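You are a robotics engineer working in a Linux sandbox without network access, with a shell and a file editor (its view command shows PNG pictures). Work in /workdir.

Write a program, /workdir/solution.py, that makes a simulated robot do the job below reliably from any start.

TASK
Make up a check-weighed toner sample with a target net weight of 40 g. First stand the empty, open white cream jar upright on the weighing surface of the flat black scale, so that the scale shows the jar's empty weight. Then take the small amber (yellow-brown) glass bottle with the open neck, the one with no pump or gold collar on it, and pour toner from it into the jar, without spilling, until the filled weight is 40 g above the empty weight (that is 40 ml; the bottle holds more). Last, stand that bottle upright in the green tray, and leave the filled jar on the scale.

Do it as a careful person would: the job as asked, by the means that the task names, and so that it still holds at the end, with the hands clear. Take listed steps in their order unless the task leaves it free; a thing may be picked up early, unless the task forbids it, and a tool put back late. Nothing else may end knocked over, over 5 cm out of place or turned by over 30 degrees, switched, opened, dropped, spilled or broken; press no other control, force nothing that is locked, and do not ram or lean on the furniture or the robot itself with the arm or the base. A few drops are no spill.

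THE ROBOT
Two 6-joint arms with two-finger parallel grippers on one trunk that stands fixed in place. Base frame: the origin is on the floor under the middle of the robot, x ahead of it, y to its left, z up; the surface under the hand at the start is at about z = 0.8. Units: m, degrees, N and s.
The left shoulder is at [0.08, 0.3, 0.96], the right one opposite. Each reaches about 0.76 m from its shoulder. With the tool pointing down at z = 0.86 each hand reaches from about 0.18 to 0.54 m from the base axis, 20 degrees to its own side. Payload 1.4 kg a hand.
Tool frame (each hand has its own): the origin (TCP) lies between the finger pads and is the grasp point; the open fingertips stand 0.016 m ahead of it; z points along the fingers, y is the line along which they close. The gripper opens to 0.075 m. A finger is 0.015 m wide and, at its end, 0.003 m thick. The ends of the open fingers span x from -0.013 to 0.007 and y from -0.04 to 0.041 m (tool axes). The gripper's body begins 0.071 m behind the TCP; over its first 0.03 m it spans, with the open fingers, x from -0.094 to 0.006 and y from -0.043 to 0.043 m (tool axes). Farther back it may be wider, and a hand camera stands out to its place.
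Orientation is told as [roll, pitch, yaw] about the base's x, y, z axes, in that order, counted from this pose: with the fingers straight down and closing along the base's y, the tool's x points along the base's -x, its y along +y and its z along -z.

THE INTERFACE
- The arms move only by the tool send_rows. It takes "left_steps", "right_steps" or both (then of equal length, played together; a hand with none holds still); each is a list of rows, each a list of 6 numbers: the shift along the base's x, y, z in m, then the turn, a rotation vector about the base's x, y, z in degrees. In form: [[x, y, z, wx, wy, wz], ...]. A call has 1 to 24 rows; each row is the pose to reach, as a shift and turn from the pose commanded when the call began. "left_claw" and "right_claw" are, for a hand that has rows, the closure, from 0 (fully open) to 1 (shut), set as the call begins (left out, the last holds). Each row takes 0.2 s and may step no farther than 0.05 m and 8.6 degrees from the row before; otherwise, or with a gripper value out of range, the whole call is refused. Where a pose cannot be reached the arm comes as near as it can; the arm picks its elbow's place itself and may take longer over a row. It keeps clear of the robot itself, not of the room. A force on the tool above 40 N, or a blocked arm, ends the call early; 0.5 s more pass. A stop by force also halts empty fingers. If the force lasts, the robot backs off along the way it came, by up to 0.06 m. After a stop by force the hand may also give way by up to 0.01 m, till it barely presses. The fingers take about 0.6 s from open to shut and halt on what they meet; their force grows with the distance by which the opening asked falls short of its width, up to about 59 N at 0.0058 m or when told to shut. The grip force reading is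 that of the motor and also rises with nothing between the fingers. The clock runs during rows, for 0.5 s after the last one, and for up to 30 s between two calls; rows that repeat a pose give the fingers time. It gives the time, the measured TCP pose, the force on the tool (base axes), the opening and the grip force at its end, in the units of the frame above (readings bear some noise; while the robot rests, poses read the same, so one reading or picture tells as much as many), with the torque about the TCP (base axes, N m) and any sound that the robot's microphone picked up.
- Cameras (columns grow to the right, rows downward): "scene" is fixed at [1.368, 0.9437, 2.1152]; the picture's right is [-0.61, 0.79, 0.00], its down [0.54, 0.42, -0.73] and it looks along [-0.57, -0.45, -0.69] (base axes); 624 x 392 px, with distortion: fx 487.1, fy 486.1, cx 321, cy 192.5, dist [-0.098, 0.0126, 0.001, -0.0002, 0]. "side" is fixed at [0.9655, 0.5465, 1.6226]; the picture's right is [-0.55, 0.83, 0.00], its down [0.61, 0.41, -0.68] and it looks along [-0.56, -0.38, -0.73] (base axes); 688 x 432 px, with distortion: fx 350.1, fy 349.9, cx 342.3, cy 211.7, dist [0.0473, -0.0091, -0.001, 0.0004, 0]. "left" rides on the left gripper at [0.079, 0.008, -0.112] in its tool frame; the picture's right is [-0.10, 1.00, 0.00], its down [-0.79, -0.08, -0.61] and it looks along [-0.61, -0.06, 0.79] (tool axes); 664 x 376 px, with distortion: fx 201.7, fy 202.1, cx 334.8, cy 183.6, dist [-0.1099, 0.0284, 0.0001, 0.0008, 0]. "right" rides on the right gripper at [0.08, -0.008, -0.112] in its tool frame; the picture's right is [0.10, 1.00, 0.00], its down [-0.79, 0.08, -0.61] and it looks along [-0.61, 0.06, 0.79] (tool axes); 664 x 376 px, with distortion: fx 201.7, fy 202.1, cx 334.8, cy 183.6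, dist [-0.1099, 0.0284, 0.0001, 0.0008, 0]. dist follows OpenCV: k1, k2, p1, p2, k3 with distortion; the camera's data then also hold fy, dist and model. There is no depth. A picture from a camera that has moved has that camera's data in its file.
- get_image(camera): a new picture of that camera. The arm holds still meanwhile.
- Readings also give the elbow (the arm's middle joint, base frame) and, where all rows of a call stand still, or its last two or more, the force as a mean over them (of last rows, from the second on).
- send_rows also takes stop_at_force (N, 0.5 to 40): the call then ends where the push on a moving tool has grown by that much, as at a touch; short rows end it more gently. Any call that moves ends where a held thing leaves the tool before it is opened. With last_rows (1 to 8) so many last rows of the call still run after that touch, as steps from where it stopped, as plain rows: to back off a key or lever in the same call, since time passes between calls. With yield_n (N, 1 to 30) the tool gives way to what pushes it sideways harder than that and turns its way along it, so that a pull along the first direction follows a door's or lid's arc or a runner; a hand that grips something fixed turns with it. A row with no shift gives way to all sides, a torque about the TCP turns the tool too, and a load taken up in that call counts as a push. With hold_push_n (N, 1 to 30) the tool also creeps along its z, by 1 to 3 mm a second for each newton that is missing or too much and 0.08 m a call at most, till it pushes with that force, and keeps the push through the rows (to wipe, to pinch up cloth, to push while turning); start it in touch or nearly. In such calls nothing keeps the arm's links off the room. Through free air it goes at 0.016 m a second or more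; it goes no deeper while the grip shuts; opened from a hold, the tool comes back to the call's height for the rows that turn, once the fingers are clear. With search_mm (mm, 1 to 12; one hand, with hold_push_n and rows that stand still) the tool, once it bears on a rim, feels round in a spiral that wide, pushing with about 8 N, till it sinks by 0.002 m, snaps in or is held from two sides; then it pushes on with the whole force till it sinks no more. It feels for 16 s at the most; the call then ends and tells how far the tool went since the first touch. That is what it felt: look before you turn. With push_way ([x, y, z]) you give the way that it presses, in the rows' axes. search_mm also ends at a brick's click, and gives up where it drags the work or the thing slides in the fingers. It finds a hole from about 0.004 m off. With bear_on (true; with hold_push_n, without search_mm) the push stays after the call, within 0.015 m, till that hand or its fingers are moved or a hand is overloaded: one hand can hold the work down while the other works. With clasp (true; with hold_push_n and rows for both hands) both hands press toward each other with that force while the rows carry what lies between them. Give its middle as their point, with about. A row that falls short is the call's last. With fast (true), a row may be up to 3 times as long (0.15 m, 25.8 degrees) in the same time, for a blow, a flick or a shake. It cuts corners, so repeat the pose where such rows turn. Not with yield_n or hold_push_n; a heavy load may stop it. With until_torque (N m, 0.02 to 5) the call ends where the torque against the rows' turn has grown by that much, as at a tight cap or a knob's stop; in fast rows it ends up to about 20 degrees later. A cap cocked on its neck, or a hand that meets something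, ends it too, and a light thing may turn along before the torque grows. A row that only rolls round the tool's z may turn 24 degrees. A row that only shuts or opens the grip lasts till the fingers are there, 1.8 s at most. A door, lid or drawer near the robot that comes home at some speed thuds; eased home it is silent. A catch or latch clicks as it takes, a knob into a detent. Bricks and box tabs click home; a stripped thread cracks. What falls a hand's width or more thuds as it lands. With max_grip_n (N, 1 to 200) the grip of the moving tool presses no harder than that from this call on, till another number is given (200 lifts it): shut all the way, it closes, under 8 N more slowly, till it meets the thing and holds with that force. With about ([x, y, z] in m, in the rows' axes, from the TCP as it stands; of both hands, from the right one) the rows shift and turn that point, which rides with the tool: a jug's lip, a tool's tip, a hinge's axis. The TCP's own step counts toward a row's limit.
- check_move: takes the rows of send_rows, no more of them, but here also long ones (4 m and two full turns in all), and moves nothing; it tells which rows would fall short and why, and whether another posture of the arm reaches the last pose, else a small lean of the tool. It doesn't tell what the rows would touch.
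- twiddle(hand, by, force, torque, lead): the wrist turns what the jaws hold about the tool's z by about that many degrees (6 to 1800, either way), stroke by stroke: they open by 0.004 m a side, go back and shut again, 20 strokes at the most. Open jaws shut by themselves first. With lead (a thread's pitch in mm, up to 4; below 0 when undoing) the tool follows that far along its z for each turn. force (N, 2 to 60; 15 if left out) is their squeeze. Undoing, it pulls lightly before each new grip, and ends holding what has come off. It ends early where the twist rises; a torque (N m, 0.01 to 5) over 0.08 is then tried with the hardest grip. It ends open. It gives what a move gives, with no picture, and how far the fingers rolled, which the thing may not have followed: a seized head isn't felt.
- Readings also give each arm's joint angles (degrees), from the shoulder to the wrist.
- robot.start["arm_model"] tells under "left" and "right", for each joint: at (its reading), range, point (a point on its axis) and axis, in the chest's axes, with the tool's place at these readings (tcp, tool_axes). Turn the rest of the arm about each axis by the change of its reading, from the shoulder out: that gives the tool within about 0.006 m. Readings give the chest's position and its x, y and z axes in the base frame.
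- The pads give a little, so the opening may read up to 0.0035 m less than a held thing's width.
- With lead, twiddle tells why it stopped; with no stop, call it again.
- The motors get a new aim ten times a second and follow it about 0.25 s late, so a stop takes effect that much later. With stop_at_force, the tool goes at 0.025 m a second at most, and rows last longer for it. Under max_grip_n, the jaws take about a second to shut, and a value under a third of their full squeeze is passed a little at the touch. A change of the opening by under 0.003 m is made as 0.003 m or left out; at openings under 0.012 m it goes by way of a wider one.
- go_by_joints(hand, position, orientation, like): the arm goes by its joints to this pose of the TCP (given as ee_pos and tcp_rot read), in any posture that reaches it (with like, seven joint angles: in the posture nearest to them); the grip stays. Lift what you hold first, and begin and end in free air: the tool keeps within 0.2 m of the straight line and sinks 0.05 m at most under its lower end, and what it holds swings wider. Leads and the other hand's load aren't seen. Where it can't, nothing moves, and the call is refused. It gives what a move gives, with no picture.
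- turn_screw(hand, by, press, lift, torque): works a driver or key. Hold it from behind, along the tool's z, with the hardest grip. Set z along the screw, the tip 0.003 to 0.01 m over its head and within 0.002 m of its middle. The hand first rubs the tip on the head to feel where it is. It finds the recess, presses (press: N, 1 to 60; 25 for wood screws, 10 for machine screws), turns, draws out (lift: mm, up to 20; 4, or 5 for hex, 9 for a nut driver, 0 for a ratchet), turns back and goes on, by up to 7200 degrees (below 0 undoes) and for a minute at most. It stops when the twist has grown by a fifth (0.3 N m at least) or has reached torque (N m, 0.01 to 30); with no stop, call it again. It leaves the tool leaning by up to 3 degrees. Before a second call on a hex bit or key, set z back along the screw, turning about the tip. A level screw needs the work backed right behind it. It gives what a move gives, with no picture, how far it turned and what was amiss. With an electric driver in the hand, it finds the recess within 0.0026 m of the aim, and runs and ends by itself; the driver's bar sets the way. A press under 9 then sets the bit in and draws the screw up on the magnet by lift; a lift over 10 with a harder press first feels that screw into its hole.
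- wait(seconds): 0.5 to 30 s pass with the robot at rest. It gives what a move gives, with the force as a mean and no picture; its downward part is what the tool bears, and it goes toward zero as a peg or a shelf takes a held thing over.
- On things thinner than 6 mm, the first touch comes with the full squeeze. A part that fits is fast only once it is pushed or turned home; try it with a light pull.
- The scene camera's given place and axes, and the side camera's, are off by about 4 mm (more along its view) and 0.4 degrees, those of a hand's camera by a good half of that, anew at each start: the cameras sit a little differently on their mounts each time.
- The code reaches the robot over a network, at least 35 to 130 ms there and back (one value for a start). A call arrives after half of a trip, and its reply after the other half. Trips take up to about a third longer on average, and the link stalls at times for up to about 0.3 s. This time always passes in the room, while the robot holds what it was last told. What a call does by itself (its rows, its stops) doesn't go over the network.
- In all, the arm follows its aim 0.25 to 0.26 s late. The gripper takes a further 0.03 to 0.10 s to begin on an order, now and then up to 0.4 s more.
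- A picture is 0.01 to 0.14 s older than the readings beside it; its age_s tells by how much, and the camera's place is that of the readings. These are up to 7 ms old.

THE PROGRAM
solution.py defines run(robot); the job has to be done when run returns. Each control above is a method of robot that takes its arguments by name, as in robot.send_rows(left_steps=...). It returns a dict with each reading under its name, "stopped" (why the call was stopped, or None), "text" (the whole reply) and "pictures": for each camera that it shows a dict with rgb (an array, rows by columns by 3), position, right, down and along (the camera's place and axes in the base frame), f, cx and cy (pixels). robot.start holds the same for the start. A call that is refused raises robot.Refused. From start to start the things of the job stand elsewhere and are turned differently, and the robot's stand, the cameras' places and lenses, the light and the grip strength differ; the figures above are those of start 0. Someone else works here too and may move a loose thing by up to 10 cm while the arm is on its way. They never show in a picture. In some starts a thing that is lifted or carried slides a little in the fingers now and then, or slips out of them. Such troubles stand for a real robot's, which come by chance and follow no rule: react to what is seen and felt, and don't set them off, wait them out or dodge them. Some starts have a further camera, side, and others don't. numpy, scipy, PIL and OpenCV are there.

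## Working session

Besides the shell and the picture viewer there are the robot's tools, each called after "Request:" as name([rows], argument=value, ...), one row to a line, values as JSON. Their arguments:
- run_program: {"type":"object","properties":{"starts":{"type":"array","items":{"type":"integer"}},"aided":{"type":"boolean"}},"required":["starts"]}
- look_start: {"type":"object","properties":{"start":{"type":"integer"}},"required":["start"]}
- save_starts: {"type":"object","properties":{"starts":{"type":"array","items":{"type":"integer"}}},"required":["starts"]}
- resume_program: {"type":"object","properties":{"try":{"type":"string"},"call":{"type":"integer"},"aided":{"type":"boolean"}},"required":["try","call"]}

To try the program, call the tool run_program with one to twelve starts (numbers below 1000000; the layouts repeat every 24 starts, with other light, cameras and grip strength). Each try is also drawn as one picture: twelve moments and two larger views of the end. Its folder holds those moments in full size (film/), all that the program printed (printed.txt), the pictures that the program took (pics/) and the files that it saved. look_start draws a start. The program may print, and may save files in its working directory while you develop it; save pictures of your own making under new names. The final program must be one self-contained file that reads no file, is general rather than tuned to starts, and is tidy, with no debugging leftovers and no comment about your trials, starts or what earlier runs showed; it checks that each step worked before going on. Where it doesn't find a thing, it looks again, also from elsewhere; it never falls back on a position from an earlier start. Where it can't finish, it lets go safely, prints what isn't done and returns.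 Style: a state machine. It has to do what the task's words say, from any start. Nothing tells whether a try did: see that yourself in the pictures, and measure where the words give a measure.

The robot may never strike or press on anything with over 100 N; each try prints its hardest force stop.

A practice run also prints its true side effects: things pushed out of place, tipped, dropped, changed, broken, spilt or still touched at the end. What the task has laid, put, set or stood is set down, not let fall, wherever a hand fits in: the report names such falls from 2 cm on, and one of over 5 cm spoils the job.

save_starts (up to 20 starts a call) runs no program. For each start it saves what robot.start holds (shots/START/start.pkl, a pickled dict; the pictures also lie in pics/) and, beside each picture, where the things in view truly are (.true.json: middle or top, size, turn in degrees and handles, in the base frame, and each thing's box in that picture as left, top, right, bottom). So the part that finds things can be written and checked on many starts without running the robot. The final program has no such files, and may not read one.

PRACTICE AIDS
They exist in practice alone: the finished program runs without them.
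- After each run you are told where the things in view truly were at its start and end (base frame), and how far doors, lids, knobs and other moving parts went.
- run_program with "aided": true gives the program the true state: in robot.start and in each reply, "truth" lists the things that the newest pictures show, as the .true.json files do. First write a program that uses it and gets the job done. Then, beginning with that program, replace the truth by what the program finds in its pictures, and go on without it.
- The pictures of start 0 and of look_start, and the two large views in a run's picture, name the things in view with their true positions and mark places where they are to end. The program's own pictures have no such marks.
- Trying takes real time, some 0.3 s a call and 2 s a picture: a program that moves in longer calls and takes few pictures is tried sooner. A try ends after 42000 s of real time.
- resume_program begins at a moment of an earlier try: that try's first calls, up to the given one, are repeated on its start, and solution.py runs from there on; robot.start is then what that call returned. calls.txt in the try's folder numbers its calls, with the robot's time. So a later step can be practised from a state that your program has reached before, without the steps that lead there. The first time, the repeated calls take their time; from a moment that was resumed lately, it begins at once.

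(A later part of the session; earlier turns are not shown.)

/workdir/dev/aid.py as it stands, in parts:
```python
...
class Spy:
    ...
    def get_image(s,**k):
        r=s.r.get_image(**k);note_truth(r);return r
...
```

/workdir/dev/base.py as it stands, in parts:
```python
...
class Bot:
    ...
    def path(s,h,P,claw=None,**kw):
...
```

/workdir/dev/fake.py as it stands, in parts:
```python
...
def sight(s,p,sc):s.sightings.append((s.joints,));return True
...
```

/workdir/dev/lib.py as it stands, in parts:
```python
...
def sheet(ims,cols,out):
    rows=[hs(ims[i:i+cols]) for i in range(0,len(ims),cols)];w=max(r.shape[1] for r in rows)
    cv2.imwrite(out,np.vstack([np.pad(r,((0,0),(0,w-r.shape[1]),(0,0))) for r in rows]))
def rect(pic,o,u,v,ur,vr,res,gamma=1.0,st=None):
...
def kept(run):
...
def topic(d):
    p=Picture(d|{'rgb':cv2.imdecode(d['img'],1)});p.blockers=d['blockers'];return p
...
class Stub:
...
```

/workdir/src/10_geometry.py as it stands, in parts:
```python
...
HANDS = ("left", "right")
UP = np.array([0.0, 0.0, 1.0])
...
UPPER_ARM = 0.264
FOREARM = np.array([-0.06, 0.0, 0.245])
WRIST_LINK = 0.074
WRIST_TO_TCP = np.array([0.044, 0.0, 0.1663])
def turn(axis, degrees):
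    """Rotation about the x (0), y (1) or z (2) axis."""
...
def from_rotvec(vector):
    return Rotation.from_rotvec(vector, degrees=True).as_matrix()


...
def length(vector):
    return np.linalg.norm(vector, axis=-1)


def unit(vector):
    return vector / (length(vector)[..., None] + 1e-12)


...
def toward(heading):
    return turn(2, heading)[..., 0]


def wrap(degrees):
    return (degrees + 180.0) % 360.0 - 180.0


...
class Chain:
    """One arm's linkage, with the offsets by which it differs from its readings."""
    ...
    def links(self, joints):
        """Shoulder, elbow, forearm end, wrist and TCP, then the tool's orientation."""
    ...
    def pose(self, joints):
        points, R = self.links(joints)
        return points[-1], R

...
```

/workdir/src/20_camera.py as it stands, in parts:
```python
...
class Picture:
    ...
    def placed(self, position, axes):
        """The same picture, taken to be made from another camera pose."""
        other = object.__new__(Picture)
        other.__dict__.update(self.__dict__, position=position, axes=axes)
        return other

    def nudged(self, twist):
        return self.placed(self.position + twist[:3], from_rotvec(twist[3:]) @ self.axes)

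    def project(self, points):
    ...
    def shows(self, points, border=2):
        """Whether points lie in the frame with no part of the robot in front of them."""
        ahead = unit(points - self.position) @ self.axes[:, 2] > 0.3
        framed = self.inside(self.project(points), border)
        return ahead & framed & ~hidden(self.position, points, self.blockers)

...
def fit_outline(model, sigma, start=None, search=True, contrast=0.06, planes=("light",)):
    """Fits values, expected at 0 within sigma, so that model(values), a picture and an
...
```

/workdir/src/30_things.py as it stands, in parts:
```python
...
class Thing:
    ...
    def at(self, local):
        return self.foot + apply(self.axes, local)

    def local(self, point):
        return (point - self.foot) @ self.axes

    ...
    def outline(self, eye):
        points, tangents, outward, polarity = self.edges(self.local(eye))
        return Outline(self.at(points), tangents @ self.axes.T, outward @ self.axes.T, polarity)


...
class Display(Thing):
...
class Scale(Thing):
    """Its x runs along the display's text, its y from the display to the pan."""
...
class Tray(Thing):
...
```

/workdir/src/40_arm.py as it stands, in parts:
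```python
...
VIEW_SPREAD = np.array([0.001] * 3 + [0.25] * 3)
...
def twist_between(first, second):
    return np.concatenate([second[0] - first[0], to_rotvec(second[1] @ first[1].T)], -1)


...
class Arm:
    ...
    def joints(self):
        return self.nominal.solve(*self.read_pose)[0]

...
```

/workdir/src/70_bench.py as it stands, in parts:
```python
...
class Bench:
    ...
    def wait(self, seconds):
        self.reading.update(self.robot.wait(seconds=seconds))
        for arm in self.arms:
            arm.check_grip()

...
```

View /workdir/runs/011_start21/film.png

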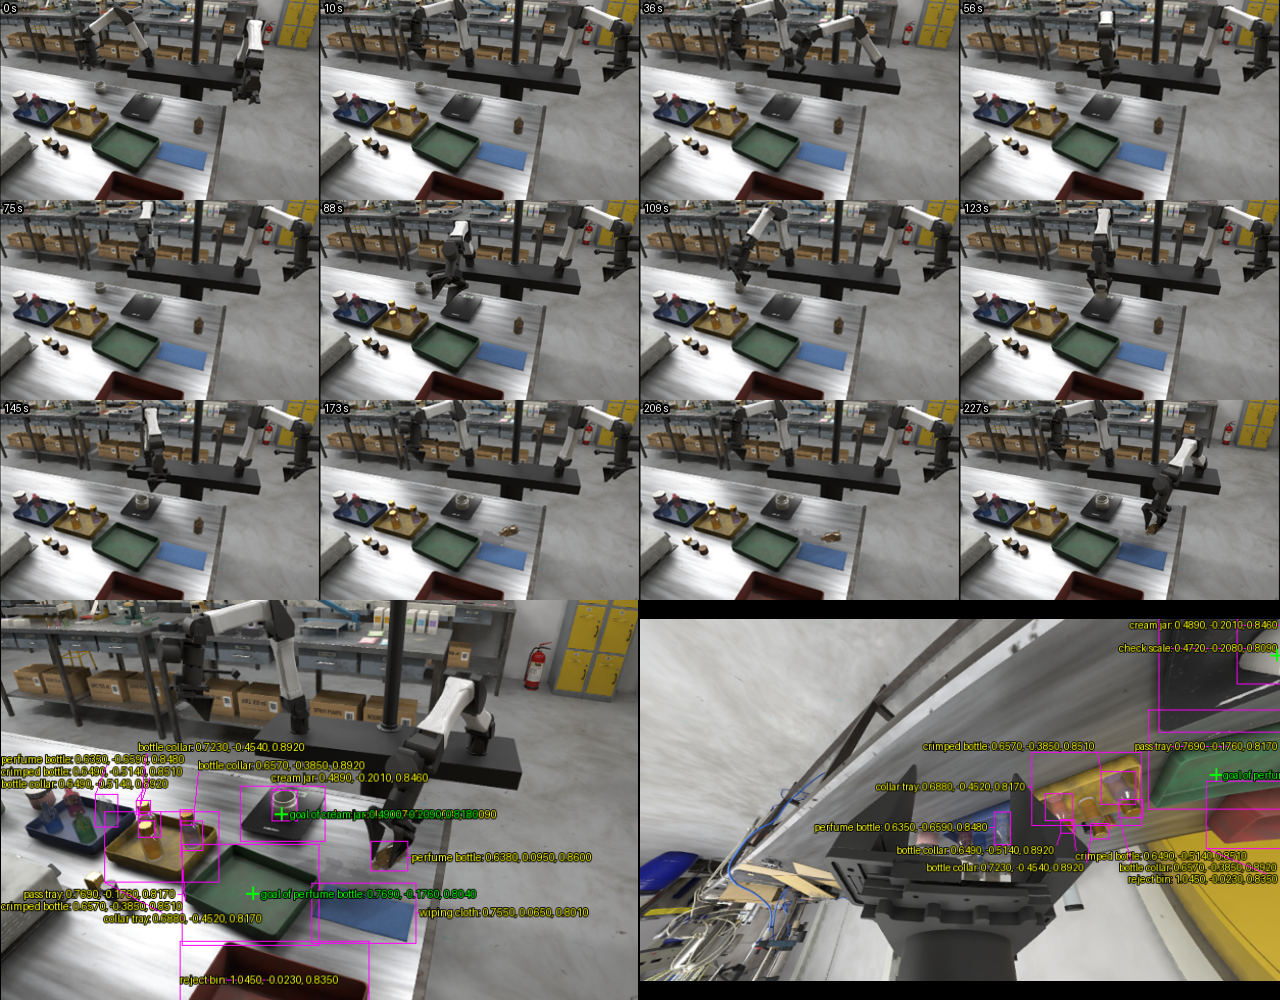

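```bash
cd /workdir && grep -n -B3 -A3 '165.8' runs/011_start21/calls.txt | cut -c1-150; cp solution.py /tmp/sol_keep.py; cat > solution.py <<'EOF'
def run(robot):
    for i in range(2):
        r=robot.get_image(camera='right');r=robot.get_image(camera='scene')
        tr=r['truth'];tr=tr.get('things') if isinstance(tr,dict) else tr
        print([t for t in tr if t['name']=='perfume bottle'][:1]);robot.wait(seconds=0.5)
EOF
grep -v '^   [lr] t' runs/011_start6/log.txt | cut -c1-150 | sed -n '4,32p'
```

```text
148-148 158.9 s get_image
149-149 161.5 s send_rows
150-150 162.6 s wait
151:151 165.8 s send_rows
152-152 167.4 s send_rows
153-153 167.5 s check_move
154-154 172.9 s send_rows
STATE find_scale 10.3
STATE calibrate 10.3
  plan view left 0.86 (14, 110, 41) [ 38.  42.  52.  56.  92. -56.]
  sight left 0.95 1.0 [  2.4427  11.2794 -11.0708   4.1544   7.8315  -0.2315]
  error 0.3 [-0.3  0.5  0.4  7.6 -1.5  0.2 14.9 -0.  -3.9  0.1  0.2  0.2  0.1  0.  -0. ]
  plan view left 1.0 (15, 126, 40) [ 40.  40.  53.  53. 108.  92.]
  sight left 0.97 0.98 [ 8.1649  4.0423 -0.3593  0.8338  0.3071  0.1696]
  error 1.0 [-0.7  0.5  0.4  8.  -1.5 -0.1 17.8 -0.5 -3.6 -2.7 -1.6  0.7  0.  -0.2  0.1]
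  plan view left 1.73 (11, 128, 44) [ 28.  48.  47.  33.  64. -86.]
  sight left 0.95 0.97 [-7.6192 -6.1475 -1.1583  0.0446  1.2211 -0.5908]
  error 7.6 [ 1.3  0.4  0.4  8.5 -0.9  1.8 27.9 12.4 -3.5 -4.1 -1.8  0.9 -0.  -0.3  0. ]
  plan view left 2.33 (43, 115, 40) [ 41.  27.  80.  26. 105.  15.]
  sight left 0.99 1.0 [14.3386  3.3625 -2.919   0.6044 -0.4588  1.0925]
  error 69.2 [ 1.5  0.  -0.4 10.  -0.7  2.  34.5 12.9 -9.9 -5.   0.8  1.8 -0.  -0.5 -0.1]
  plan view left 3.13 (9, 119, 35) [ 44.  50.  45.  33. 120.  86.]
  sight left 0.88 0.94 [-6.8491 -3.703  -0.7984  0.2668 -0.0176 -0.3711]
  error 85.7 [ 2.5  0.3 -0.5  9.8 -0.2  2.8 38.4 18.7 -9.6 -4.6  1.5 -0.3 -0.1 -0.4 -0.1]
  plan view left 3.38 (51, 130, 39) [ 12.  19.  95.  20.  53. -42.]
  sight left 0.76 1.0 [ 1.3512  1.4287 -0.3812  0.3894 -1.8554  0.7651]
  error 76.8 [  2.2   0.7  -1.1   9.6  -0.2   2.5  34.7  18.4 -12.   -5.1   1.4  -1.3  -0.3  -0.3  -0.1]
TROUBLE the scale is not seen where it was
STATE recover 41.2
STATE find_scale 46.0
STATE calibrate 46.0
  plan view left 0.86 (14, 110, 41) [ 38.  42.  52.  56.  92. -56.]
  sight left 0.95 1.0 [  1.9943  11.5863 -10.5507   4.0478   7.7084  -0.2136]
  error 0.3 [-0.3  0.5  0.4  7.5 -1.5  0.3 14.3  0.4 -3.5  0.1  0.2  0.2  0.1  0.  -0. ]
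  plan view left 1.01 (15, 126, 40) [ 40.  40.  53.  53. 108.  92.]
  sight left 0.97 0.99 [ 7.376   3.4363 -1.244   0.8438  0.3509  0.1011]
```

Request:
resume_program(try="011_start21", call=151, aided=true)

```text
start 21: the program ran to its end; ended at 168 s after 6 calls; force stops 0; side effects: none; picture: runs/012_start21/film.png
truly, at the start (base frame, m): cream jar middle [0.381, -0.517, 0.828], turned 144.0 degrees; check scale pan top [0.49, -0.209, 0.818], turned -93.0 degrees; perfume bottle middle [0.593, 0.111, 0.844], turned 114.0 degrees; green pass tray top [0.769, -0.176, 0.804], turned 77.0 degrees; check scale tare button middle [0.383, -0.258, 0.819], slid to -0.0 (shut 0.0, open 0.002); perfume bottle middle [0.635, -0.659, 0.848], turned 69.0 degrees; wiping cloth middle [0.755, 0.065, 0.801], its own corners [[0.806, 0.163, 0.801], [0.805, 0.162, 0.803], [0.79, -0.035, 0.803], [0.792, -0.036, 0.801]], 54% lying open
truly, at the end (base frame, m): cream jar middle [0.489, -0.201, 0.846], turned -169.0 degrees; check scale pan top [0.49, -0.209, 0.818], turned -93.0 degrees; perfume bottle middle [0.594, 0.099, 0.844], turned 153.0 degrees; green pass tray top [0.769, -0.176, 0.804], turned 77.0 degrees; wiping cloth middle [0.755, 0.065, 0.801], its own corners [[0.806, 0.163, 0.801], [0.805, 0.162, 0.803], [0.79, -0.035, 0.803], [0.792, -0.036, 0.801]], 54% lying open; pass tray middle [0.769, -0.176, 0.817], turned 77.0 degrees; check scale middle [0.472, -0.208, 0.809], turned -93.0 degrees; check scale tare button middle [0.383, -0.258, 0.819], slid to -0.0 (shut 0.0, open 0.002)
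truly, parts that move: check scale tare button slides from 0 (shut) to 2 (open) mm: -0 at the start, -0 to -0 on the way, -0 at the end
[{'name': 'perfume bottle', 'centre': [0.594, 0.099, 0.844], 'size': [0.044, 0.044, 0.088], 'yaw': 153.0, 'tilt': 0, 'foot_top_z': [0.8, 0.888]}]
[{'name': 'perfume bottle', 'centre': [0.594, 0.099, 0.844], 'size': [0.044, 0.044, 0.088], 'yaw': 153.0, 'tilt': 0, 'foot_top_z': [0.8, 0.888]}]
```

```bash
cd /workdir && cp /tmp/sol_keep.py solution.py && cd dev && cat > cal3.py <<'EOF'
from lib import *
out={}
for run in sys.argv[1:]:
    for d in kept(run):
        if d['hand'] not in HANDS or 'scale' not in d['true'] or d['tag'].count('weigh/'):continue
        scale=Scale(*d['true']['scale']);p=topic(d);o=scale.outline(p.position)
        if length(p.position-scale.foot)>.45 or p.shows(o.points).mean()<.7:continue
        sig=np.array([.015]*3+[4]*3) if not d['error'].any() else np.array([.008]*3+[1.5]*3)
        f=fit_outline(lambda t:(p.nudged(t),o),sig)
        if f.support<.75:continue
        p=p.nudged(f.values);f=fit_outline(lambda t:(p.nudged(t),o),[.02]*3+[4]*3,search=False);p=p.nudged(f.values)
        out.setdefault((run,d['hand']),[]).append(dict(q=d['joints'],pose=(p.position,p.axes),info=f.information,mount=d['mount'],tag=d['tag'],held=[h[0] for h in d['held']]))
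pickle.dump(out,open('/tmp/sight.pkl','wb'));print({k:len(v) for k,v in out.items()})
EOF
python cal3.py 011_start6 011_start1 011_start8 011_start21
cat > cal4.py <<'EOF'
from lib import *
from scipy.optimize import least_squares
np.set_printoptions(precision=1)
D=pickle.load(open('/tmp/sight.pkl','rb'))
def campose(hand,s,e,mode):
    e=e.copy();q=s['q']
    if mode=='grav':
        pts,R=Chain(hand).links(q);out=lambda a,b:(b-a)[:2]@unit((pts[3]-Chain(hand).base)[:2]);com=(pts[3]+pts[4])/2
        e[1]+=e[15]*(out(pts[0],pts[3])-.3)/.15;e[2]+=e[16]*(out(pts[1],pts[3])-.25)/.1;e[3]+=e[17]*out(pts[2],com)/.1;e[4]+=e[18]*np.sin(np.radians(q[4]-90));e[5]+=e[19]*R[2,1]
    if mode=='gain':e[:6]+=e[15:21]*(q-[20,30,80,40,90,0])/57
    p,R=Chain(hand,e).pose(q)
    if mode=='rot':p=p+turn(2,Chain(hand).sign*q[0])@e[15:18]*.01
    if mode=='tool':p=p+R@e[15:18]*.01
    return p+R@(s['mount'][0]+e[9:12]),R@from_rotvec(e[12:15])@s['mount'][1]
for (run,hand),S in D.items():
    for mode in('const','grav','gain','rot','tool'):
        sig=np.r_[3,3,3,6,6,6,.03,.03,.03,.003,.003,.003,.3,.3,.3,[3]*6]
        W=[np.linalg.cholesky(np.linalg.inv(np.linalg.inv(s['info'])+np.diag(VIEW_SPREAD**2))).T for s in S]
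        res=lambda x:np.concatenate([w@twist_between(campose(hand,s,x*sig,mode),s['pose']) for w,s in zip(W,S)]+[x])
        r=least_squares(res,np.zeros(21));e=r.x*sig;m=(r.fun[:-21].reshape(-1,6)**2).sum(1)
        print(run[4:],hand[0],len(S),mode,'mis',m.mean().round(1),m.max().round(1),e[:6],e[6:12]*1e3,e[15:] if mode!='const' else '')
EOF
python cal4.py
```

```text
{('011_start6', 'left'): 26, ('011_start1', 'left'): 9, ('011_start1', 'right'): 17, ('011_start8', 'left'): 8, ('011_start8', 'right'): 9, ('011_start21', 'left'): 5, ('011_start21', 'right'): 6}
start6 l 26 const mis 25.3 94.4 [ 2.8 -2.6 -8.7 20.7 -0.1  2.8] [ 59.2   4.1 -72.7  -4.4   0.6  -8. ] 
start6 l 26 grav mis 24.2 115.1 [  2.6   1.2 -10.9  18.8  -0.2   2.7] [ 47.6  11.3 -56.9  -3.1   1.3  -2.4] [-1.   0.4  1.2  0.6 -0.3  0. ]
start6 l 26 gain mis 23.1 102.7 [ 2.5 -1.2 -6.3 16.2 -0.1  2.6] [ 50.    8.5 -47.8  -3.2   2.   -3. ] [ 0.3 -4.8 -3.9 -1.6  0.8  0.2]
start6 l 26 rot mis 22.9 78.0 [ 2.6 -2.9 -9.1 21.3 -0.1  2.6] [ 40.3 -16.6 -38.1  -4.8   1.6  -7.5] [ 0.3  2.6 -3.8  0.   0.   0. ]
start6 l 26 tool mis 25.1 97.5 [ 2.7 -3.5 -8.5 21.4 -0.1  2.8] [ 63.6   0.3 -81.   -0.1   0.   -0.1] [-0.5  0.1 -1.1  0.   0.   0. ]
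start1 l 9 const mis 1.0 2.0 [-0.5  0.1  0.2 -0.9 -0.5  5.1] [-5.8  2.  -0.2 -0.5  0.7  0.4] 
start1 l 9 grav mis 0.8 1.5 [-0.7 -0.2  0.8 -1.2 -0.6  4.9] [-5.6  0.2 -1.5 -0.4  0.6 -0.4] [ 0.  -1.1  0.4  0.3  0.3  0. ]
start1 l 9 gain mis 0.6 1.3 [-0.2  0.7 -0.2 -1.2 -0.5  5. ] [-7.5  2.9  1.1 -0.1  0.8 -1.1] [-1.  -0.2 -0.1 -0.  -0.  -0.1]
start1 l 9 rot mis 0.8 1.6 [-0.5  0.4 -0.2 -0.8 -0.5  5. ] [-3.8 -2.1 -0.4 -0.2  0.9 -0.7] [-0.5  0.2 -0.   0.   0.   0. ]
start1 l 9 tool mis 1.0 2.0 [-0.5  0.1  0.2 -0.9 -0.5  5.1] [-6.   1.9 -0.  -0.   0.   0. ] [-0.1  0.1  0.   0.   0.   0. ]
start1 r 17 const mis 10.0 123.4 [ 0.3 -0.5  0.8 -1.5  0.9 -0.7] [-4.6  0.5  2.1 -0.8  1.8 -3.7] 
start1 r 17 grav mis 9.5 118.5 [ 0.3 -1.1  1.  -1.5  0.9 -0.7] [-3.5  1.9  2.8 -0.4  1.4 -1.7] [ 0.3  0.2  0.5 -0.5  0.2  0. ]
start1 r 17 gain mis 9.4 117.3 [ 0.3 -1.2  1.6 -1.4  0.9 -0.7] [-2.7  2.1  1.1 -1.   1.6 -3.5] [ 0.  -0.1 -0.4 -0.6 -0.5  0.1]
start1 r 17 rot mis 9.8 119.8 [ 0.3 -0.4  0.2 -1.   0.8 -0.7] [-4.1  2.7 -0.6 -1.1  1.7 -4.7] [-0.2 -0.1 -0.1  0.   0.   0. ]
start1 r 17 tool mis 10.0 124.7 [ 0.3 -0.5  0.7 -1.5  0.9 -0.7] [-4.2  0.8  1.1 -0.   0.  -0. ] [-0.1  0.2 -0.5  0.   0.   0. ]
start8 l 8 const mis 1.4 2.7 [-0.4 -0.2  1.2 -1.   0.7 -0.2] [-5.  -4.8  3.8  0.4  0.2 -0.3] 
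start8 l 8 grav mis 1.0 1.7 [-0.7 -1.2  2.  -1.   0.6 -0.5] [-4.1 -8.6  0.8  0.6 -0.1 -0.8] [ 0.2 -1.   0.4 -0.1  0.3  0. ]
start8 l 8 gain mis 0.8 1.5 [-0.2 -0.2  1.2 -1.2  0.7 -0.5] [-7.1 -5.8  3.7  0.2 -0.3 -0.2] [-0.9  0.2  0.2  0.2 -0.6 -0.1]
start8 l 8 rot mis 0.9 1.8 [-0.8  0.   0.7 -0.8  0.5 -0.6] [ -1.6 -10.3   1.    0.4  -0.3  -1.3] [-0.8 -0.2  0.1  0.   0.   0. ]
start8 l 8 tool mis 1.4 2.8 [-0.4 -0.2  1.2 -1.   0.7 -0.2] [-4.9 -4.8  3.7  0.   0.  -0. ] [ 0.  0. -0.  0.  0.  0.]
start8 r 9 const mis 2.6 3.9 [ 0.6  0.1 -0.9  2.5 -0.2 -1.7] [ 8.  -2.9 -8.9 -2.   0.9  3.9] 
start8 r 9 grav mis 2.4 3.4 [ 0.8 -0.1 -1.   2.7 -0.1 -1.5] [  9.   -3.2 -11.5  -1.8   0.9   3.5] [-0.  -0.8  0.5  0.4 -0.2  0. ]
start8 r 9 gain mis 2.0 2.9 [ 1.   0.2 -1.8  3.3 -0.2 -1.4] [  7.7  -3.8 -12.4  -1.4   0.8   3.3] [-1.   0.1 -0.  -0.3 -0.3 -0.2]
start8 r 9 rot mis 2.2 3.2 [ 0.6  0.4 -1.6  2.8 -0.2 -1.7] [12.8  2.6 -6.  -1.9  0.8  1.8] [-0.8 -0.1 -0.6  0.   0.   0. ]
start8 r 9 tool mis 2.5 4.0 [ 0.7 -0.  -0.5  2.2 -0.2 -1.6] [ 8.  -3.3 -6.5 -0.   0.   0.1] [-0.2  0.1  0.5  0.   0.   0. ]
start21 l 5 const mis 3.5 6.7 [-1.5  1.3 -0.1 -1.4 -1.6  1.1] [-19.3  -1.9   2.8  -2.4   0.9   1.7] 
start21 l 5 grav mis 2.9 7.2 [-1.3  0.6 -1.4 -0.3 -1.4  1.3] [-17.4  -0.3   1.1  -2.2   0.6   1.6] [ 0.7  2.  -0.9  0.2  0.1  0. ]
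start21 l 5 gain mis 3.4 6.8 [-1.5  1.4 -0.8 -0.9 -1.6  1.1] [-19.4  -1.3   0.7  -2.2   0.9   1.4] [-0.1  0.4  0.1 -0.3  0.1 -0.1]
start21 l 5 rot mis 3.1 6.3 [-1.2  2.  -0.1 -2.1 -1.4  1.2] [-18.4  -7.8   3.5  -2.    1.6   0.3] [-0.7  0.6  0.4  0.   0.   0. ]
start21 l 5 tool mis 3.4 6.1 [-1.5  1.6 -0.1 -1.8 -1.6  1.1] [-21.2   0.1   7.   -0.    0.    0. ] [-0.2  0.1  0.4  0.   0.   0. ]
start21 r 6 const mis 2.2 8.7 [ 0.3 -0.4  1.3 -0.3 -0.1  3.2] [ 1.9 -4.8  4.6  0.7 -0.7 -0.5] 
start21 r 6 grav mis 2.0 7.8 [ 0.3 -0.7  0.3  0.7 -0.   3.2] [ 2.6 -4.6 -1.1  0.8 -0.8 -0.7] [ 0.2 -0.1  0.4  0.2 -0.2  0. ]
start21 r 6 gain mis 1.6 5.3 [ 0.1 -0.4  0.9  0.  -0.1  3.2] [ 1.1 -4.7  2.1  0.8 -0.7 -1.5] [-0.9 -0.4 -0.4 -0.4 -0.3 -0.1]
start21 r 6 rot mis 2.0 7.7 [ 0.3 -0.2  0.8 -0.1 -0.1  3.2] [ 6.1 -5.1  1.3  0.7 -0.6 -1.6] [-0.5  0.1  0.1  0.   0.   0. ]
start21 r 6 tool mis 2.2 8.9 [ 0.3 -0.4  1.1 -0.2 -0.1  3.2] [ 2.  -4.6  3.5  0.  -0.  -0. ] [ 0.1 -0.1 -0.1  0.   0.   0. ]
```

```bash
cd /workdir/dev && cat > cal5.py <<'EOF'
from lib import *
np.set_printoptions(precision=1)
D=pickle.load(open('/tmp/sight.pkl','rb'))
for key,n in((('011_start6','left'),26),(('011_start1','right'),17)):
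    last=None
    for s in sorted(D[key],key=lambda s:s['q'][5].round(-1)) if key[1]=='left' else D[key]:
        if last is not None and length(s['q']-last)<3:continue
        last=s['q'];c=Chain(key[1]);pts,R=c.links(s['q'])
        Rt=s['pose'][1]@s['mount'][1].T;pt=s['pose'][0]-Rt@s['mount'][0]
        R0=turn(2,c.sign*s['q'][0]);loc=R0.T@Rt
        sw=np.degrees(np.arcsin(-loc[1,2]));ro=np.degrees(np.arctan2(loc[1,0],loc[1,1]));pi=np.degrees(np.arctan2(loc[0,2],loc[2,2]))
        print(s['q'].round(),'dpitch %.1f dswing %.1f droll %.1f'%(wrap(pi-s['q'][1:4].sum()),90+c.sign*sw-s['q'][4],c.sign*ro-s['q'][5]),'dTCP',(pt-pts[-1])*1e3,'dwrist',(pt-Rt@WRIST_TO_TCP-pts[3])*1e3,s['tag'][:12])
EOF
python cal5.py; cd ..; python - <<'EOF'
import sys;sys.path.insert(0,'dev')
from lib import *
for n in(6,1,21):
    r=Stub(n)
    for h in HANDS:
        a=Arm(r,dict(r.start),h);print(n,h,a.joints.round(1),r.start[h+'_joint angles'],a.mount[0],r.start['chest position'])
EOF
```

```text
[ 28.  49.  44.  34.  64. -86.] dpitch 8.8 dswing -1.1 droll 0.5 dTCP [-19.8   4.5 -37.4] dwrist [ -2.3  -1.3 -18.7] calibrate
[ 38.  42.  51.  57.  92. -55.] dpitch 8.8 dswing -1.6 droll 0.4 dTCP [ -9.3  17.4 -22.2] dwrist [ 12.7   6.2 -13.5] calibrate
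[ 12.  19.  94.  22.  53. -42.] dpitch 5.4 dswing 1.9 droll 4.0 dTCP [-13.   -2.8 -27. ] dwrist [ -0.7  -8.7 -17.6] calibrate
[ 41.  28.  79.  27. 104.  15.] dpitch 9.0 dswing -0.5 droll 0.7 dTCP [ 14.4  22.9 -29.4] dwrist [ 33.3   9.2 -17. ] calibrate
[ 40.  41.  52.  54. 108.  91.] dpitch 9.5 dswing -1.0 droll 0.5 dTCP [ -0.5  22.4 -26.2] dwrist [ 20.3   9.  -12.8] calibrate
[ 44.  50.  44.  34. 119.  86.] dpitch 9.0 dswing -1.2 droll 0.1 dTCP [ -0.4  16.9 -36.9] dwrist [ 14.4   7.6 -17.2] calibrate
[ 40.  41.  51.  55. 108.  91.] dpitch 9.3 dswing -1.0 droll 0.4 dTCP [ -1.7  21.8 -26.5] dwrist [ 18.8   8.8 -13.4] calibrate
[ 44.  50.  44.  33. 120.  86.] dpitch 8.9 dswing -1.3 droll 0.2 dTCP [ -0.4  17.3 -36.6] dwrist [ 14.3   8.4 -17.1] calibrate
[ 40.  41.  51.  56. 108.  91.] dpitch 9.3 dswing -1.0 droll 0.4 dTCP [ -1.9  22.  -26.4] dwrist [ 18.7   8.8 -13.3] calibrate
[ 44.  51.  43.  34. 120.  86.] dpitch 9.1 dswing -1.4 droll 0.2 dTCP [ -1.7  16.7 -36. ] dwrist [ 13.3   7.7 -16.3] calibrate
[ 39.  41.  51.  55. 108.  91.] dpitch 9.2 dswing -1.0 droll 0.3 dTCP [ -2.6  21.2 -26.1] dwrist [ 17.8   8.3 -13. ] calibrate
[ 44.  50.  43.  34. 119.  86.] dpitch 8.9 dswing -1.3 droll 0.2 dTCP [ -1.1  17.2 -36.2] dwrist [ 13.7   8.4 -16.7] calibrate
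[ 40.  41.  53.  54. 108.  91.] dpitch 9.3 dswing -1.0 droll 0.4 dTCP [ -0.3  22.1 -27. ] dwrist [ 20.1   8.9 -13.7] calibrate
[ 44.  49.  45.  33. 120.  86.] dpitch 8.8 dswing -1.3 droll 0.2 dTCP [ -0.3  17.7 -36.9] dwrist [ 14.2   8.8 -17.6] calibrate
[ 42.  38.  56.  73. 105.  49.] dpitch -1.3 dswing 1.0 droll -1.0 dTCP [-3.   5.   5.6] dwrist [-7.6  5.2  5.2] calibrate
[ 32.  17.  94.  42.  80. -16.] dpitch -1.3 dswing 0.9 droll -1.1 dTCP [-5.5  1.9  5.4] dwrist [-10.7   2.5   4.8] calibrate
[ 52.  26.  84.  41. 131. 109.] dpitch -1.2 dswing 1.0 droll -1.1 dTCP [-6.3  2.8  7.6] dwrist [-9.1  3.3  5.1] calibrate
[ 19.   1. 116.  26.  55. -95.] dpitch -0.8 dswing 0.6 droll -1.0 dTCP [-6.1 -3.8  5.1] dwrist [-9.2 -3.1  3.6] calibrate
[ 37. -10. 130.  12.  89.  61.] dpitch -1.3 dswing 0.9 droll -1.0 dTCP [-5.5 -1.5  6.8] dwrist [-9.7 -0.7  5.2] calibrate
[ 23.  -6. 117.  41.  89.   1.] dpitch -1.8 dswing 0.7 droll -0.9 dTCP [-4.1  4.5  4.3] dwrist [-9.9  5.   3. ] find_things/
[ 10. -20. 133.  40.  80. -16.] dpitch -1.5 dswing 0.8 droll -1.1 dTCP [-1.5  3.7  6.1] dwrist [-6.8  6.   5.3] find_things/
[  8. -17. 143.  28.  77. -21.] dpitch -2.1 dswing 0.8 droll -0.6 dTCP [-0.  11.9  1.7] dwrist [-6.9 13.7  0.4] pick_jar/pic
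[ 46. -36. 151.  27.  81. -69.] dpitch -1.4 dswing 1.2 droll -1.2 dTCP [-4.2  1.9  1. ] dwrist [-9.8  1.7 -2.1] pour/read/re
[ 60. -29. 145.  35. 117.  99.] dpitch -2.2 dswing 1.3 droll -1.2 dTCP [-4.4  2.7  3.4] dwrist [-9.6  0.9 -0.2] pour/read/re
[ 59. -20. 134.  47.  89. -59.] dpitch -1.9 dswing 0.1 droll -1.2 dTCP [-1.3  2.9 -0.7] dwrist [-5.1 -1.9 -2.2] pour/read/re
[ -1.  23. 108.  38.  51. -10.] dpitch -0.9 dswing 1.0 droll -1.4 dTCP [-2.2 -0.1  6.5] dwrist [-5.2  3.2  9. ] pour/read/re
[ 60. -33. 151.  24. 122.  65.] dpitch -2.9 dswing -4.4 droll -2.3 dTCP [22.6 -4.3 -1.1] dwrist [ 29.1 -17.1  -2. ] pour/read/re
6 left [  0.4   7.8 118.5  53.3  89.7  -0.2] [0.4, 7.8, 0.0, 118.5, 53.3, 89.7, -0.2] [ 0.08    0.0075 -0.1125] [0.0, -0.0001, 0.9602]
6 right [ 0.3 26.8 93.3 59.9 90.4 -0.2] [0.3, 26.8, 0.0, 93.3, 59.9, 90.4, -0.3] [ 0.0797 -0.0089 -0.1117] [0.0, -0.0001, 0.9602]
1 left [-0.4 26.7 93.3 60.  90.3 -0.3] [-0.3, 26.6, 0.0, 93.4, 60.0, 90.3, -0.3] [ 0.0802  0.0071 -0.1125] [0.0001, 0.0, 0.9599]
1 right [ 0.3 26.8 93.4 59.9 90.4 -0.2] [0.3, 26.8, 0.0, 93.4, 59.9, 90.4, -0.3] [ 0.0798 -0.0089 -0.1113] [0.0001, 0.0, 0.9599]
21 left [-0.4 26.7 93.4 60.  90.3 -0.4] [-0.4, 26.7, 0.0, 93.4, 60.0, 90.3, -0.4] [ 0.08    0.0074 -0.1127] [0.0, 0.0, 0.9601]
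21 right [-60.1  25.1  96.6  58.2  90.  -60. ] [-60.1, 25.1, 0.0, 96.6, 58.2, 90.1, -60.0] [ 0.0794 -0.0086 -0.1121] [0.0, 0.0, 0.9601]
```

```bash
cd /workdir/dev && cat >> lib.py <<'EOF'
def overlay(p,outs,z=1,box=None,gamma=1.0):
    im=(255*(p.rgb[:,:,::-1]/255)**gamma).astype(np.uint8);o=np.zeros(2)
    if box is not None:
        c,w,h=box;im=cv2.getRectSubPix(im,(w,h),tuple(float(round(x)) for x in c));o=np.round(c)-[(w-1)/2,(h-1)/2]
    im=cv2.resize(im,None,fx=z,fy=z,interpolation=cv2.INTER_CUBIC)
    for pts,col in zip(outs,[(0,0,255),(0,255,0),(255,0,0)]):
        for q,v in zip(p.project(pts),p.shows(pts)):
            cv2.circle(im,tuple(int(round(x)) for x in np.clip((q-o+.5)*z-.5,-99,9999)),1,col if v else (0,255,255),-1)
    return im
EOF
python - <<'EOF'
from lib import *
D=pickle.load(open('/tmp/sight.pkl','rb'))[('011_start6','left')];K=[d for d in kept('011_start6') if d['tag']=='calibrate'][:6];ims=[]
for d in K[2:]:
    s=min(D,key=lambda s:length(s['q']-d['joints']));p=topic(d).placed(*s['pose']);ims.append(overlay(p,[Scale(*d['true']['scale']).outline(p.position).points]))
sheet(ims,2,'../view/a.png')
EOF
```

```text
(no output)
```

View /workdir/view/a.png

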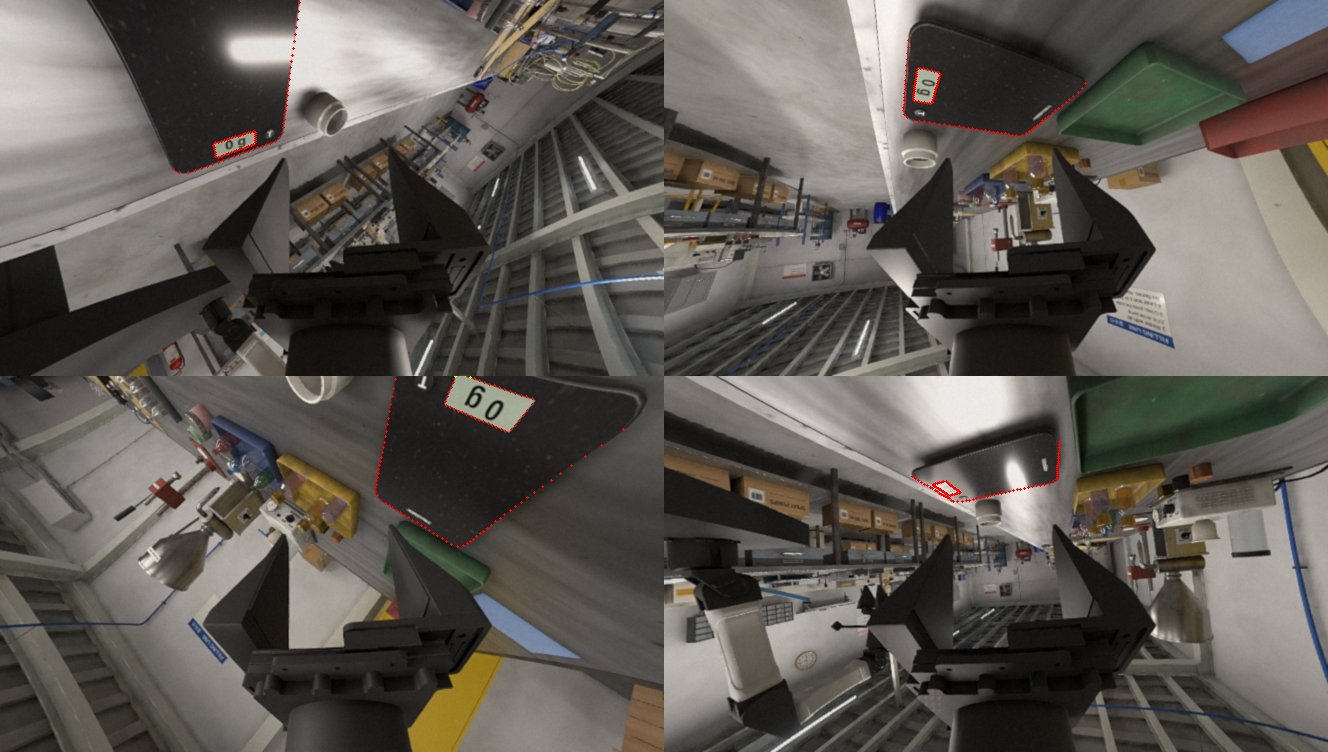

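```bash
cd /workdir/dev && python - <<'EOF'
from lib import *
D=pickle.load(open('/tmp/sight.pkl','rb'));ims=[]
for run,hand,n in(('011_start6','left',5),('011_start8','right',3)):
    K=[d for d in kept(run) if d['tag']=='calibrate' and d['hand']==hand][:n]
    for d in K:
        s=min(D[run,hand],key=lambda s:length(s['q']-d['joints']));p=topic(d).placed(*s['pose']);S=Scale(*d['true']['scale'])
        im=rect(p,S.at([0,0,.0175]),S.axes[:,0],-S.axes[:,1],(-.11,.11),(-.135,.135),.0006,.6)
        for q in np.r_[Scale.RIM[0],Display.FRAME[0]+Scale.DISPLAY]:cv2.circle(im,(int(round((q[0]+.11)/.0006)),int(round((.135-q[1])/.0006))),1,(0,0,255),-1)
        cv2.putText(im,str((S.local(p.position)*100).round()),(3,12),0,.45,(0,255,255));ims.append(im)
        print(np.sqrt(np.diag(np.linalg.inv(s['info'])))*([1e3]*3+[1]*3),d['f'],d['dist'])
sheet(ims,4,'../view/a.png')
EOF
```

```text
[2.6477 2.8688 1.8813 0.5316 0.3638 0.3485] 201.7 [-0.1099  0.0284  0.0001  0.0008  0.    ]
[1.5236 1.7307 2.7341 0.3952 0.5189 0.2791] 201.7 [-0.1099  0.0284  0.0001  0.0008  0.    ]
[6.6886 2.3557 2.4857 0.5022 0.9198 0.7698] 201.7 [-0.1099  0.0284  0.0001  0.0008  0.    ]
[1.547  2.4532 1.9693 0.3041 0.3431 0.4493] 201.7 [-0.1099  0.0284  0.0001  0.0008  0.    ]
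[1.0964 1.7159 0.9575 0.4635 0.3079 0.1697] 201.7 [-0.1099  0.0284  0.0001  0.0008  0.    ]
[2.1394 2.0534 1.5472 0.4561 0.423  0.2399] 201.7 [-0.1099  0.0284  0.0001  0.0008  0.    ]
[2.606  2.4558 1.2788 0.5073 0.4718 0.2639] 201.7 [-0.1099  0.0284  0.0001  0.0008  0.    ]
[3.4622 3.336  1.5122 0.5891 0.591  0.4016] 201.7 [-0.1099  0.0284  0.0001  0.0008  0.    ]
```

View /workdir/view/a.png

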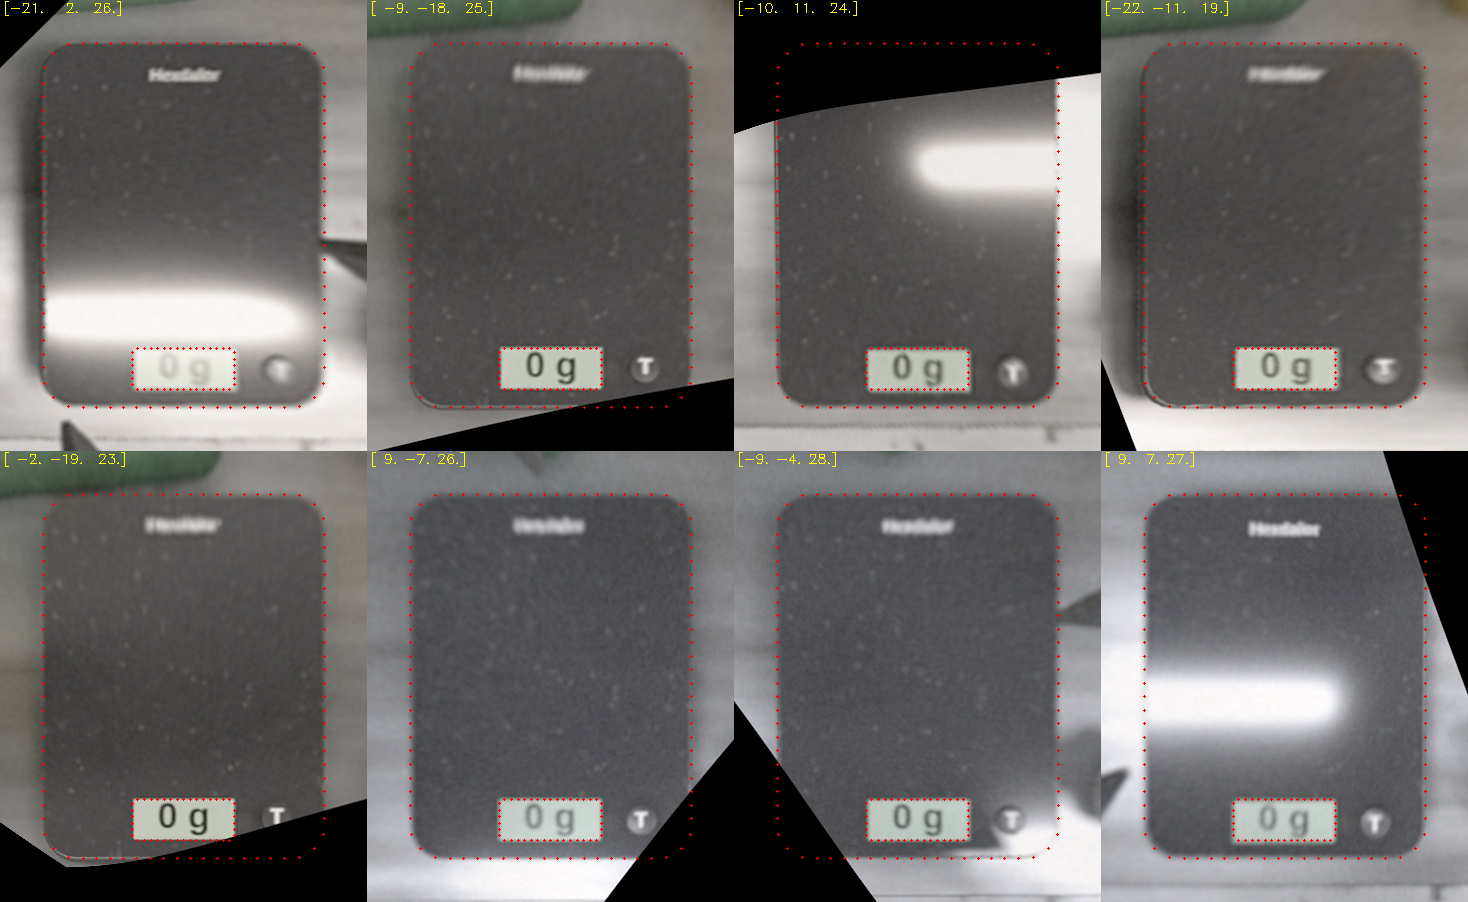

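```bash
cd /workdir/dev && sed -e "s/^for (run,hand),S in D.items():/for (run,hand),S in list(D.items())[:1]:\n    S=[s for s in S if s['q'][4]>58]/" -e "s/e\[15:\] if mode!='const' else '')/e[15:] if mode!='const' else '',m[:5]);[print('    ',twist_between(campose(hand,s,e,mode),s['pose'])*([1e3]*3+[1]*3)) for s in S[:5] if mode=='const']/" cal4.py > cal6.py; python cal6.py; cd ..; grep -A14 'STATE calibrate 10.3' runs/011_start6/log.txt | grep 't=' | cut -c1-150; ls runs/011_start6/pics | head -20; for f in runs/011_start6/pics/*left.json; do python -c "
import json,sys;d=json.load(open('$f'));print(d.get('age_s'),end=' ')"; done
```

```text
start6 l 25 const mis 21.4 60.5 [ 3.1 -4.3 -9.2 23.1 -0.   3. ] [ 70.   -1.4 -88.   -4.1   0.9 -10.4]  [ 8.7 14.1 16.  57.8  6.4]
     [-4.6 -0.8 -1.3 -0.2  0.1  0.2]
     [ 3.3 -4.   2.  -0.2  0.5  0. ]
     [-16.9   0.8   2.4   0.5  -2.1   0.9]
     [ 5.7  5.3  0.7  0.6 -0.   0.7]
     [-1.6 -2.8 -0.8  0.7 -0.  -0.2]
start6 l 25 grav mis 19.4 55.4 [  3.1   1.6 -12.2  20.3  -0.1   3. ] [ 53.5  12.1 -62.5  -2.7   1.9  -4.1] [-1.2  0.7  1.1  1.3 -0.4  0. ] [15.2  8.4 10.4 53.5  7.7]
start6 l 25 gain mis 18.6 53.2 [ 3.8  1.4 -9.1 16.9  0.   3. ] [ 48.3  16.1 -43.5  -2.2   2.1  -4.9] [-2.3 -5.  -3.1 -1.3  0.4  0.1] [16.8  5.6  8.8 51.   9.7]
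start6 l 25 rot mis 19.9 52.9 [ 2.9 -3.4 -8.3 21.2 -0.   2.8] [ 51.4 -26.9 -39.   -4.5   1.7  -9.8] [-0.8  2.9 -3.9  0.   0.   0. ] [13.2 14.   6.4 50.2 11.2]
start6 l 25 tool mis 20.7 59.1 [ 3.  -6.1 -9.2 24.9  0.   3. ] [  79.5  -10.  -105.6   -0.1    0.    -0.2] [-0.5  0.1 -1.6  0.   0.   0. ] [10.2 13.2 13.8 56.4  5.9]
   l t=15.9 n=22 p=[0.5138 0.     0.9865] miss=[ 0.5 -3.1 -9.1  0.5  0.1 -0.4] lead=[0. 0. 5.] gap=0.075 
   l t=21.6 n=24 p=[ 0.4993 -0.0428  0.9736] miss=[-0.4 -0.9  3.7 -0.7 -0.7  0.2] lead=[0. 0. 5.] gap=0.075 
   l t=27.3 n=24 p=[ 0.6077 -0.0181  0.9885] miss=[ 15.2  -3.2   0.    3.5 -10.   -9.7] lead=[0. 0. 5.] gap=0.075 
   l t=28.6 n=3 p=[ 0.6237 -0.0233  0.9959] miss=[ 0.8  1.  -9.   0.1  0.2 -0.2] lead=[0. 0. 5.] gap=0.075 
000_left.json
000_left.png
000_right.json
000_right.png
000_scene.json
000_scene.png
000_side.json
000_side.png
001_left.json
001_left.png
002_right.json
002_right.png
011_scene.json
011_scene.png
012_side.json
012_side.png
013_left.json
013_left.png
014_right.json
014_right.png
0.032 0.036 0.026 0.029 0.022 0.03 0.037 0.022 0.021 0.029 0.032 0.034 0.046 0.019 0.039 0.017 0.035 0.042 0.041 0.023 0.04 0.048 0.03 0.038 0.021 0.05 0.045 0.022 0.034 0.02 0.021 0.034 0.03 0.018 0.018 0.027 0.032 
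```

```bash
cd /workdir/dev && cat > cal7.py <<'EOF'
from lib import *
from scipy.optimize import least_squares
np.set_printoptions(precision=1)
D=pickle.load(open('/tmp/sight.pkl','rb'));hand='left';S=[s for s in D['011_start6',hand] if s['q'][4]>58][:5]
def campose(s,e,extra):
    c=Chain(hand,e);q=s['q']+e[:6];X=np.zeros((7,6))
    if extra is not None and extra<42:X.flat[extra]=e[15]
    p=c.base.copy();R=np.eye(3)
    for i,(J,l) in enumerate([(turn(2,c.sign*q[0]),[.02,0,0]),(turn(1,q[1]),UPPER_ARM*UP),(turn(1,q[2]),FOREARM),(turn(1,q[3]),WRIST_LINK*UP),(turn(0,c.sign*(q[4]-90)),[0,0,0]),(turn(2,c.sign*q[5]),WRIST_TO_TCP),(np.eye(3),[0,0,0])]):
        p=p+R@X[i,:3]*.004;R=R@from_rotvec(X[i,3:])@J;p=p+R@l
    p=p+R@(s['mount'][0]+e[9:12])
    if extra==42:o=np.array([.599,-.055,.818]);p=o+(p-o)*(1+e[15]*.01)
    return p,R@from_rotvec(e[12:15])@s['mount'][1]
sig=np.r_[1,.6,.6,6,6,6,.03,.03,.03,.003,.003,.003,.3,.3,.3,10];out=[]
W=[np.linalg.cholesky(np.linalg.inv(np.linalg.inv(s['info'])+np.diag(VIEW_SPREAD**2))).T for s in S]
for extra in [None,*range(43)]:
    res=lambda x:np.concatenate([w@twist_between(campose(s,x*sig,extra),s['pose']) for w,s in zip(W,S)]+[x])
    r=least_squares(res,np.zeros(16));out.append((round(2*r.cost),extra if extra is None else divmod(extra,6),r.x*sig))
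print(out[0][:2])
for c,x,e in sorted(out,key=lambda o:o[0])[:5]:print(c,x,e[15].round(1),e[:6],e[6:12]*1e3)
e=out[0][2]
K=[d for d in kept('011_start6') if d['hand']=='left'][:7];ims=[]
for d in K:
    p=topic(d).placed(*campose(dict(q=d['joints'],mount=d['mount']),e,None));T={k:c(*d['true'][k]) for k,c in(('scale',Scale),('jar',Jar),('bottle',Bottle),('tray',Tray))}
    im=rect(p,np.array([.6,0,.8175]),np.array([0,-1.,0]),np.array([-1.,0,0]),(-.35,.35),(-.3,.25),.0018,.7)
    for q in np.r_[T['scale'].at(Scale.RIM[0]),T['tray'].at(Tray.RIM[0]),T['jar'].at(.034*toward(np.arange(0,360,30))),T['bottle'].at(.022*toward(np.arange(0,360,30)))]:cv2.circle(im,(int((-q[1]+.35)/.0018),int((.9-q[0])/.0018)),1,(0,0,255),-1)
    ims.append(im)
sheet(ims,4,'../view/a.png')
EOF
python cal7.py
```

```text
(168, None)
84 (2, 3) 3.9 [-1.3 -0.2 -0.9 10.7 -3.2  3. ] [ 27.8  -0.9 -16.5  -5.1   1.2  -1.3]
117 (2, 5) 4.5 [ 3.9 -0.1 -0.9 10.7 -3.6  2.6] [ 36.2  11.2 -14.9  -4.9   0.5  -0.5]
125 (2, 2) -9.0 [ 2.3  0.4 -0.4  9.5  0.   2.5] [55.9 -0.4 15.  -3.4  1.5 -3. ]
136 (3, 0) -10.9 [ 2.6 -0.   0.   9.6 -0.1  2.7] [ 36.8  19.9 -53.9  -4.3   1.3  -0.6]
142 (7, 0) -7.2 [ 2.5 -0.4 -0.7 10.6  0.   2.7] [32.2 18.5  2.1  5.   1.8 -2.2]
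```

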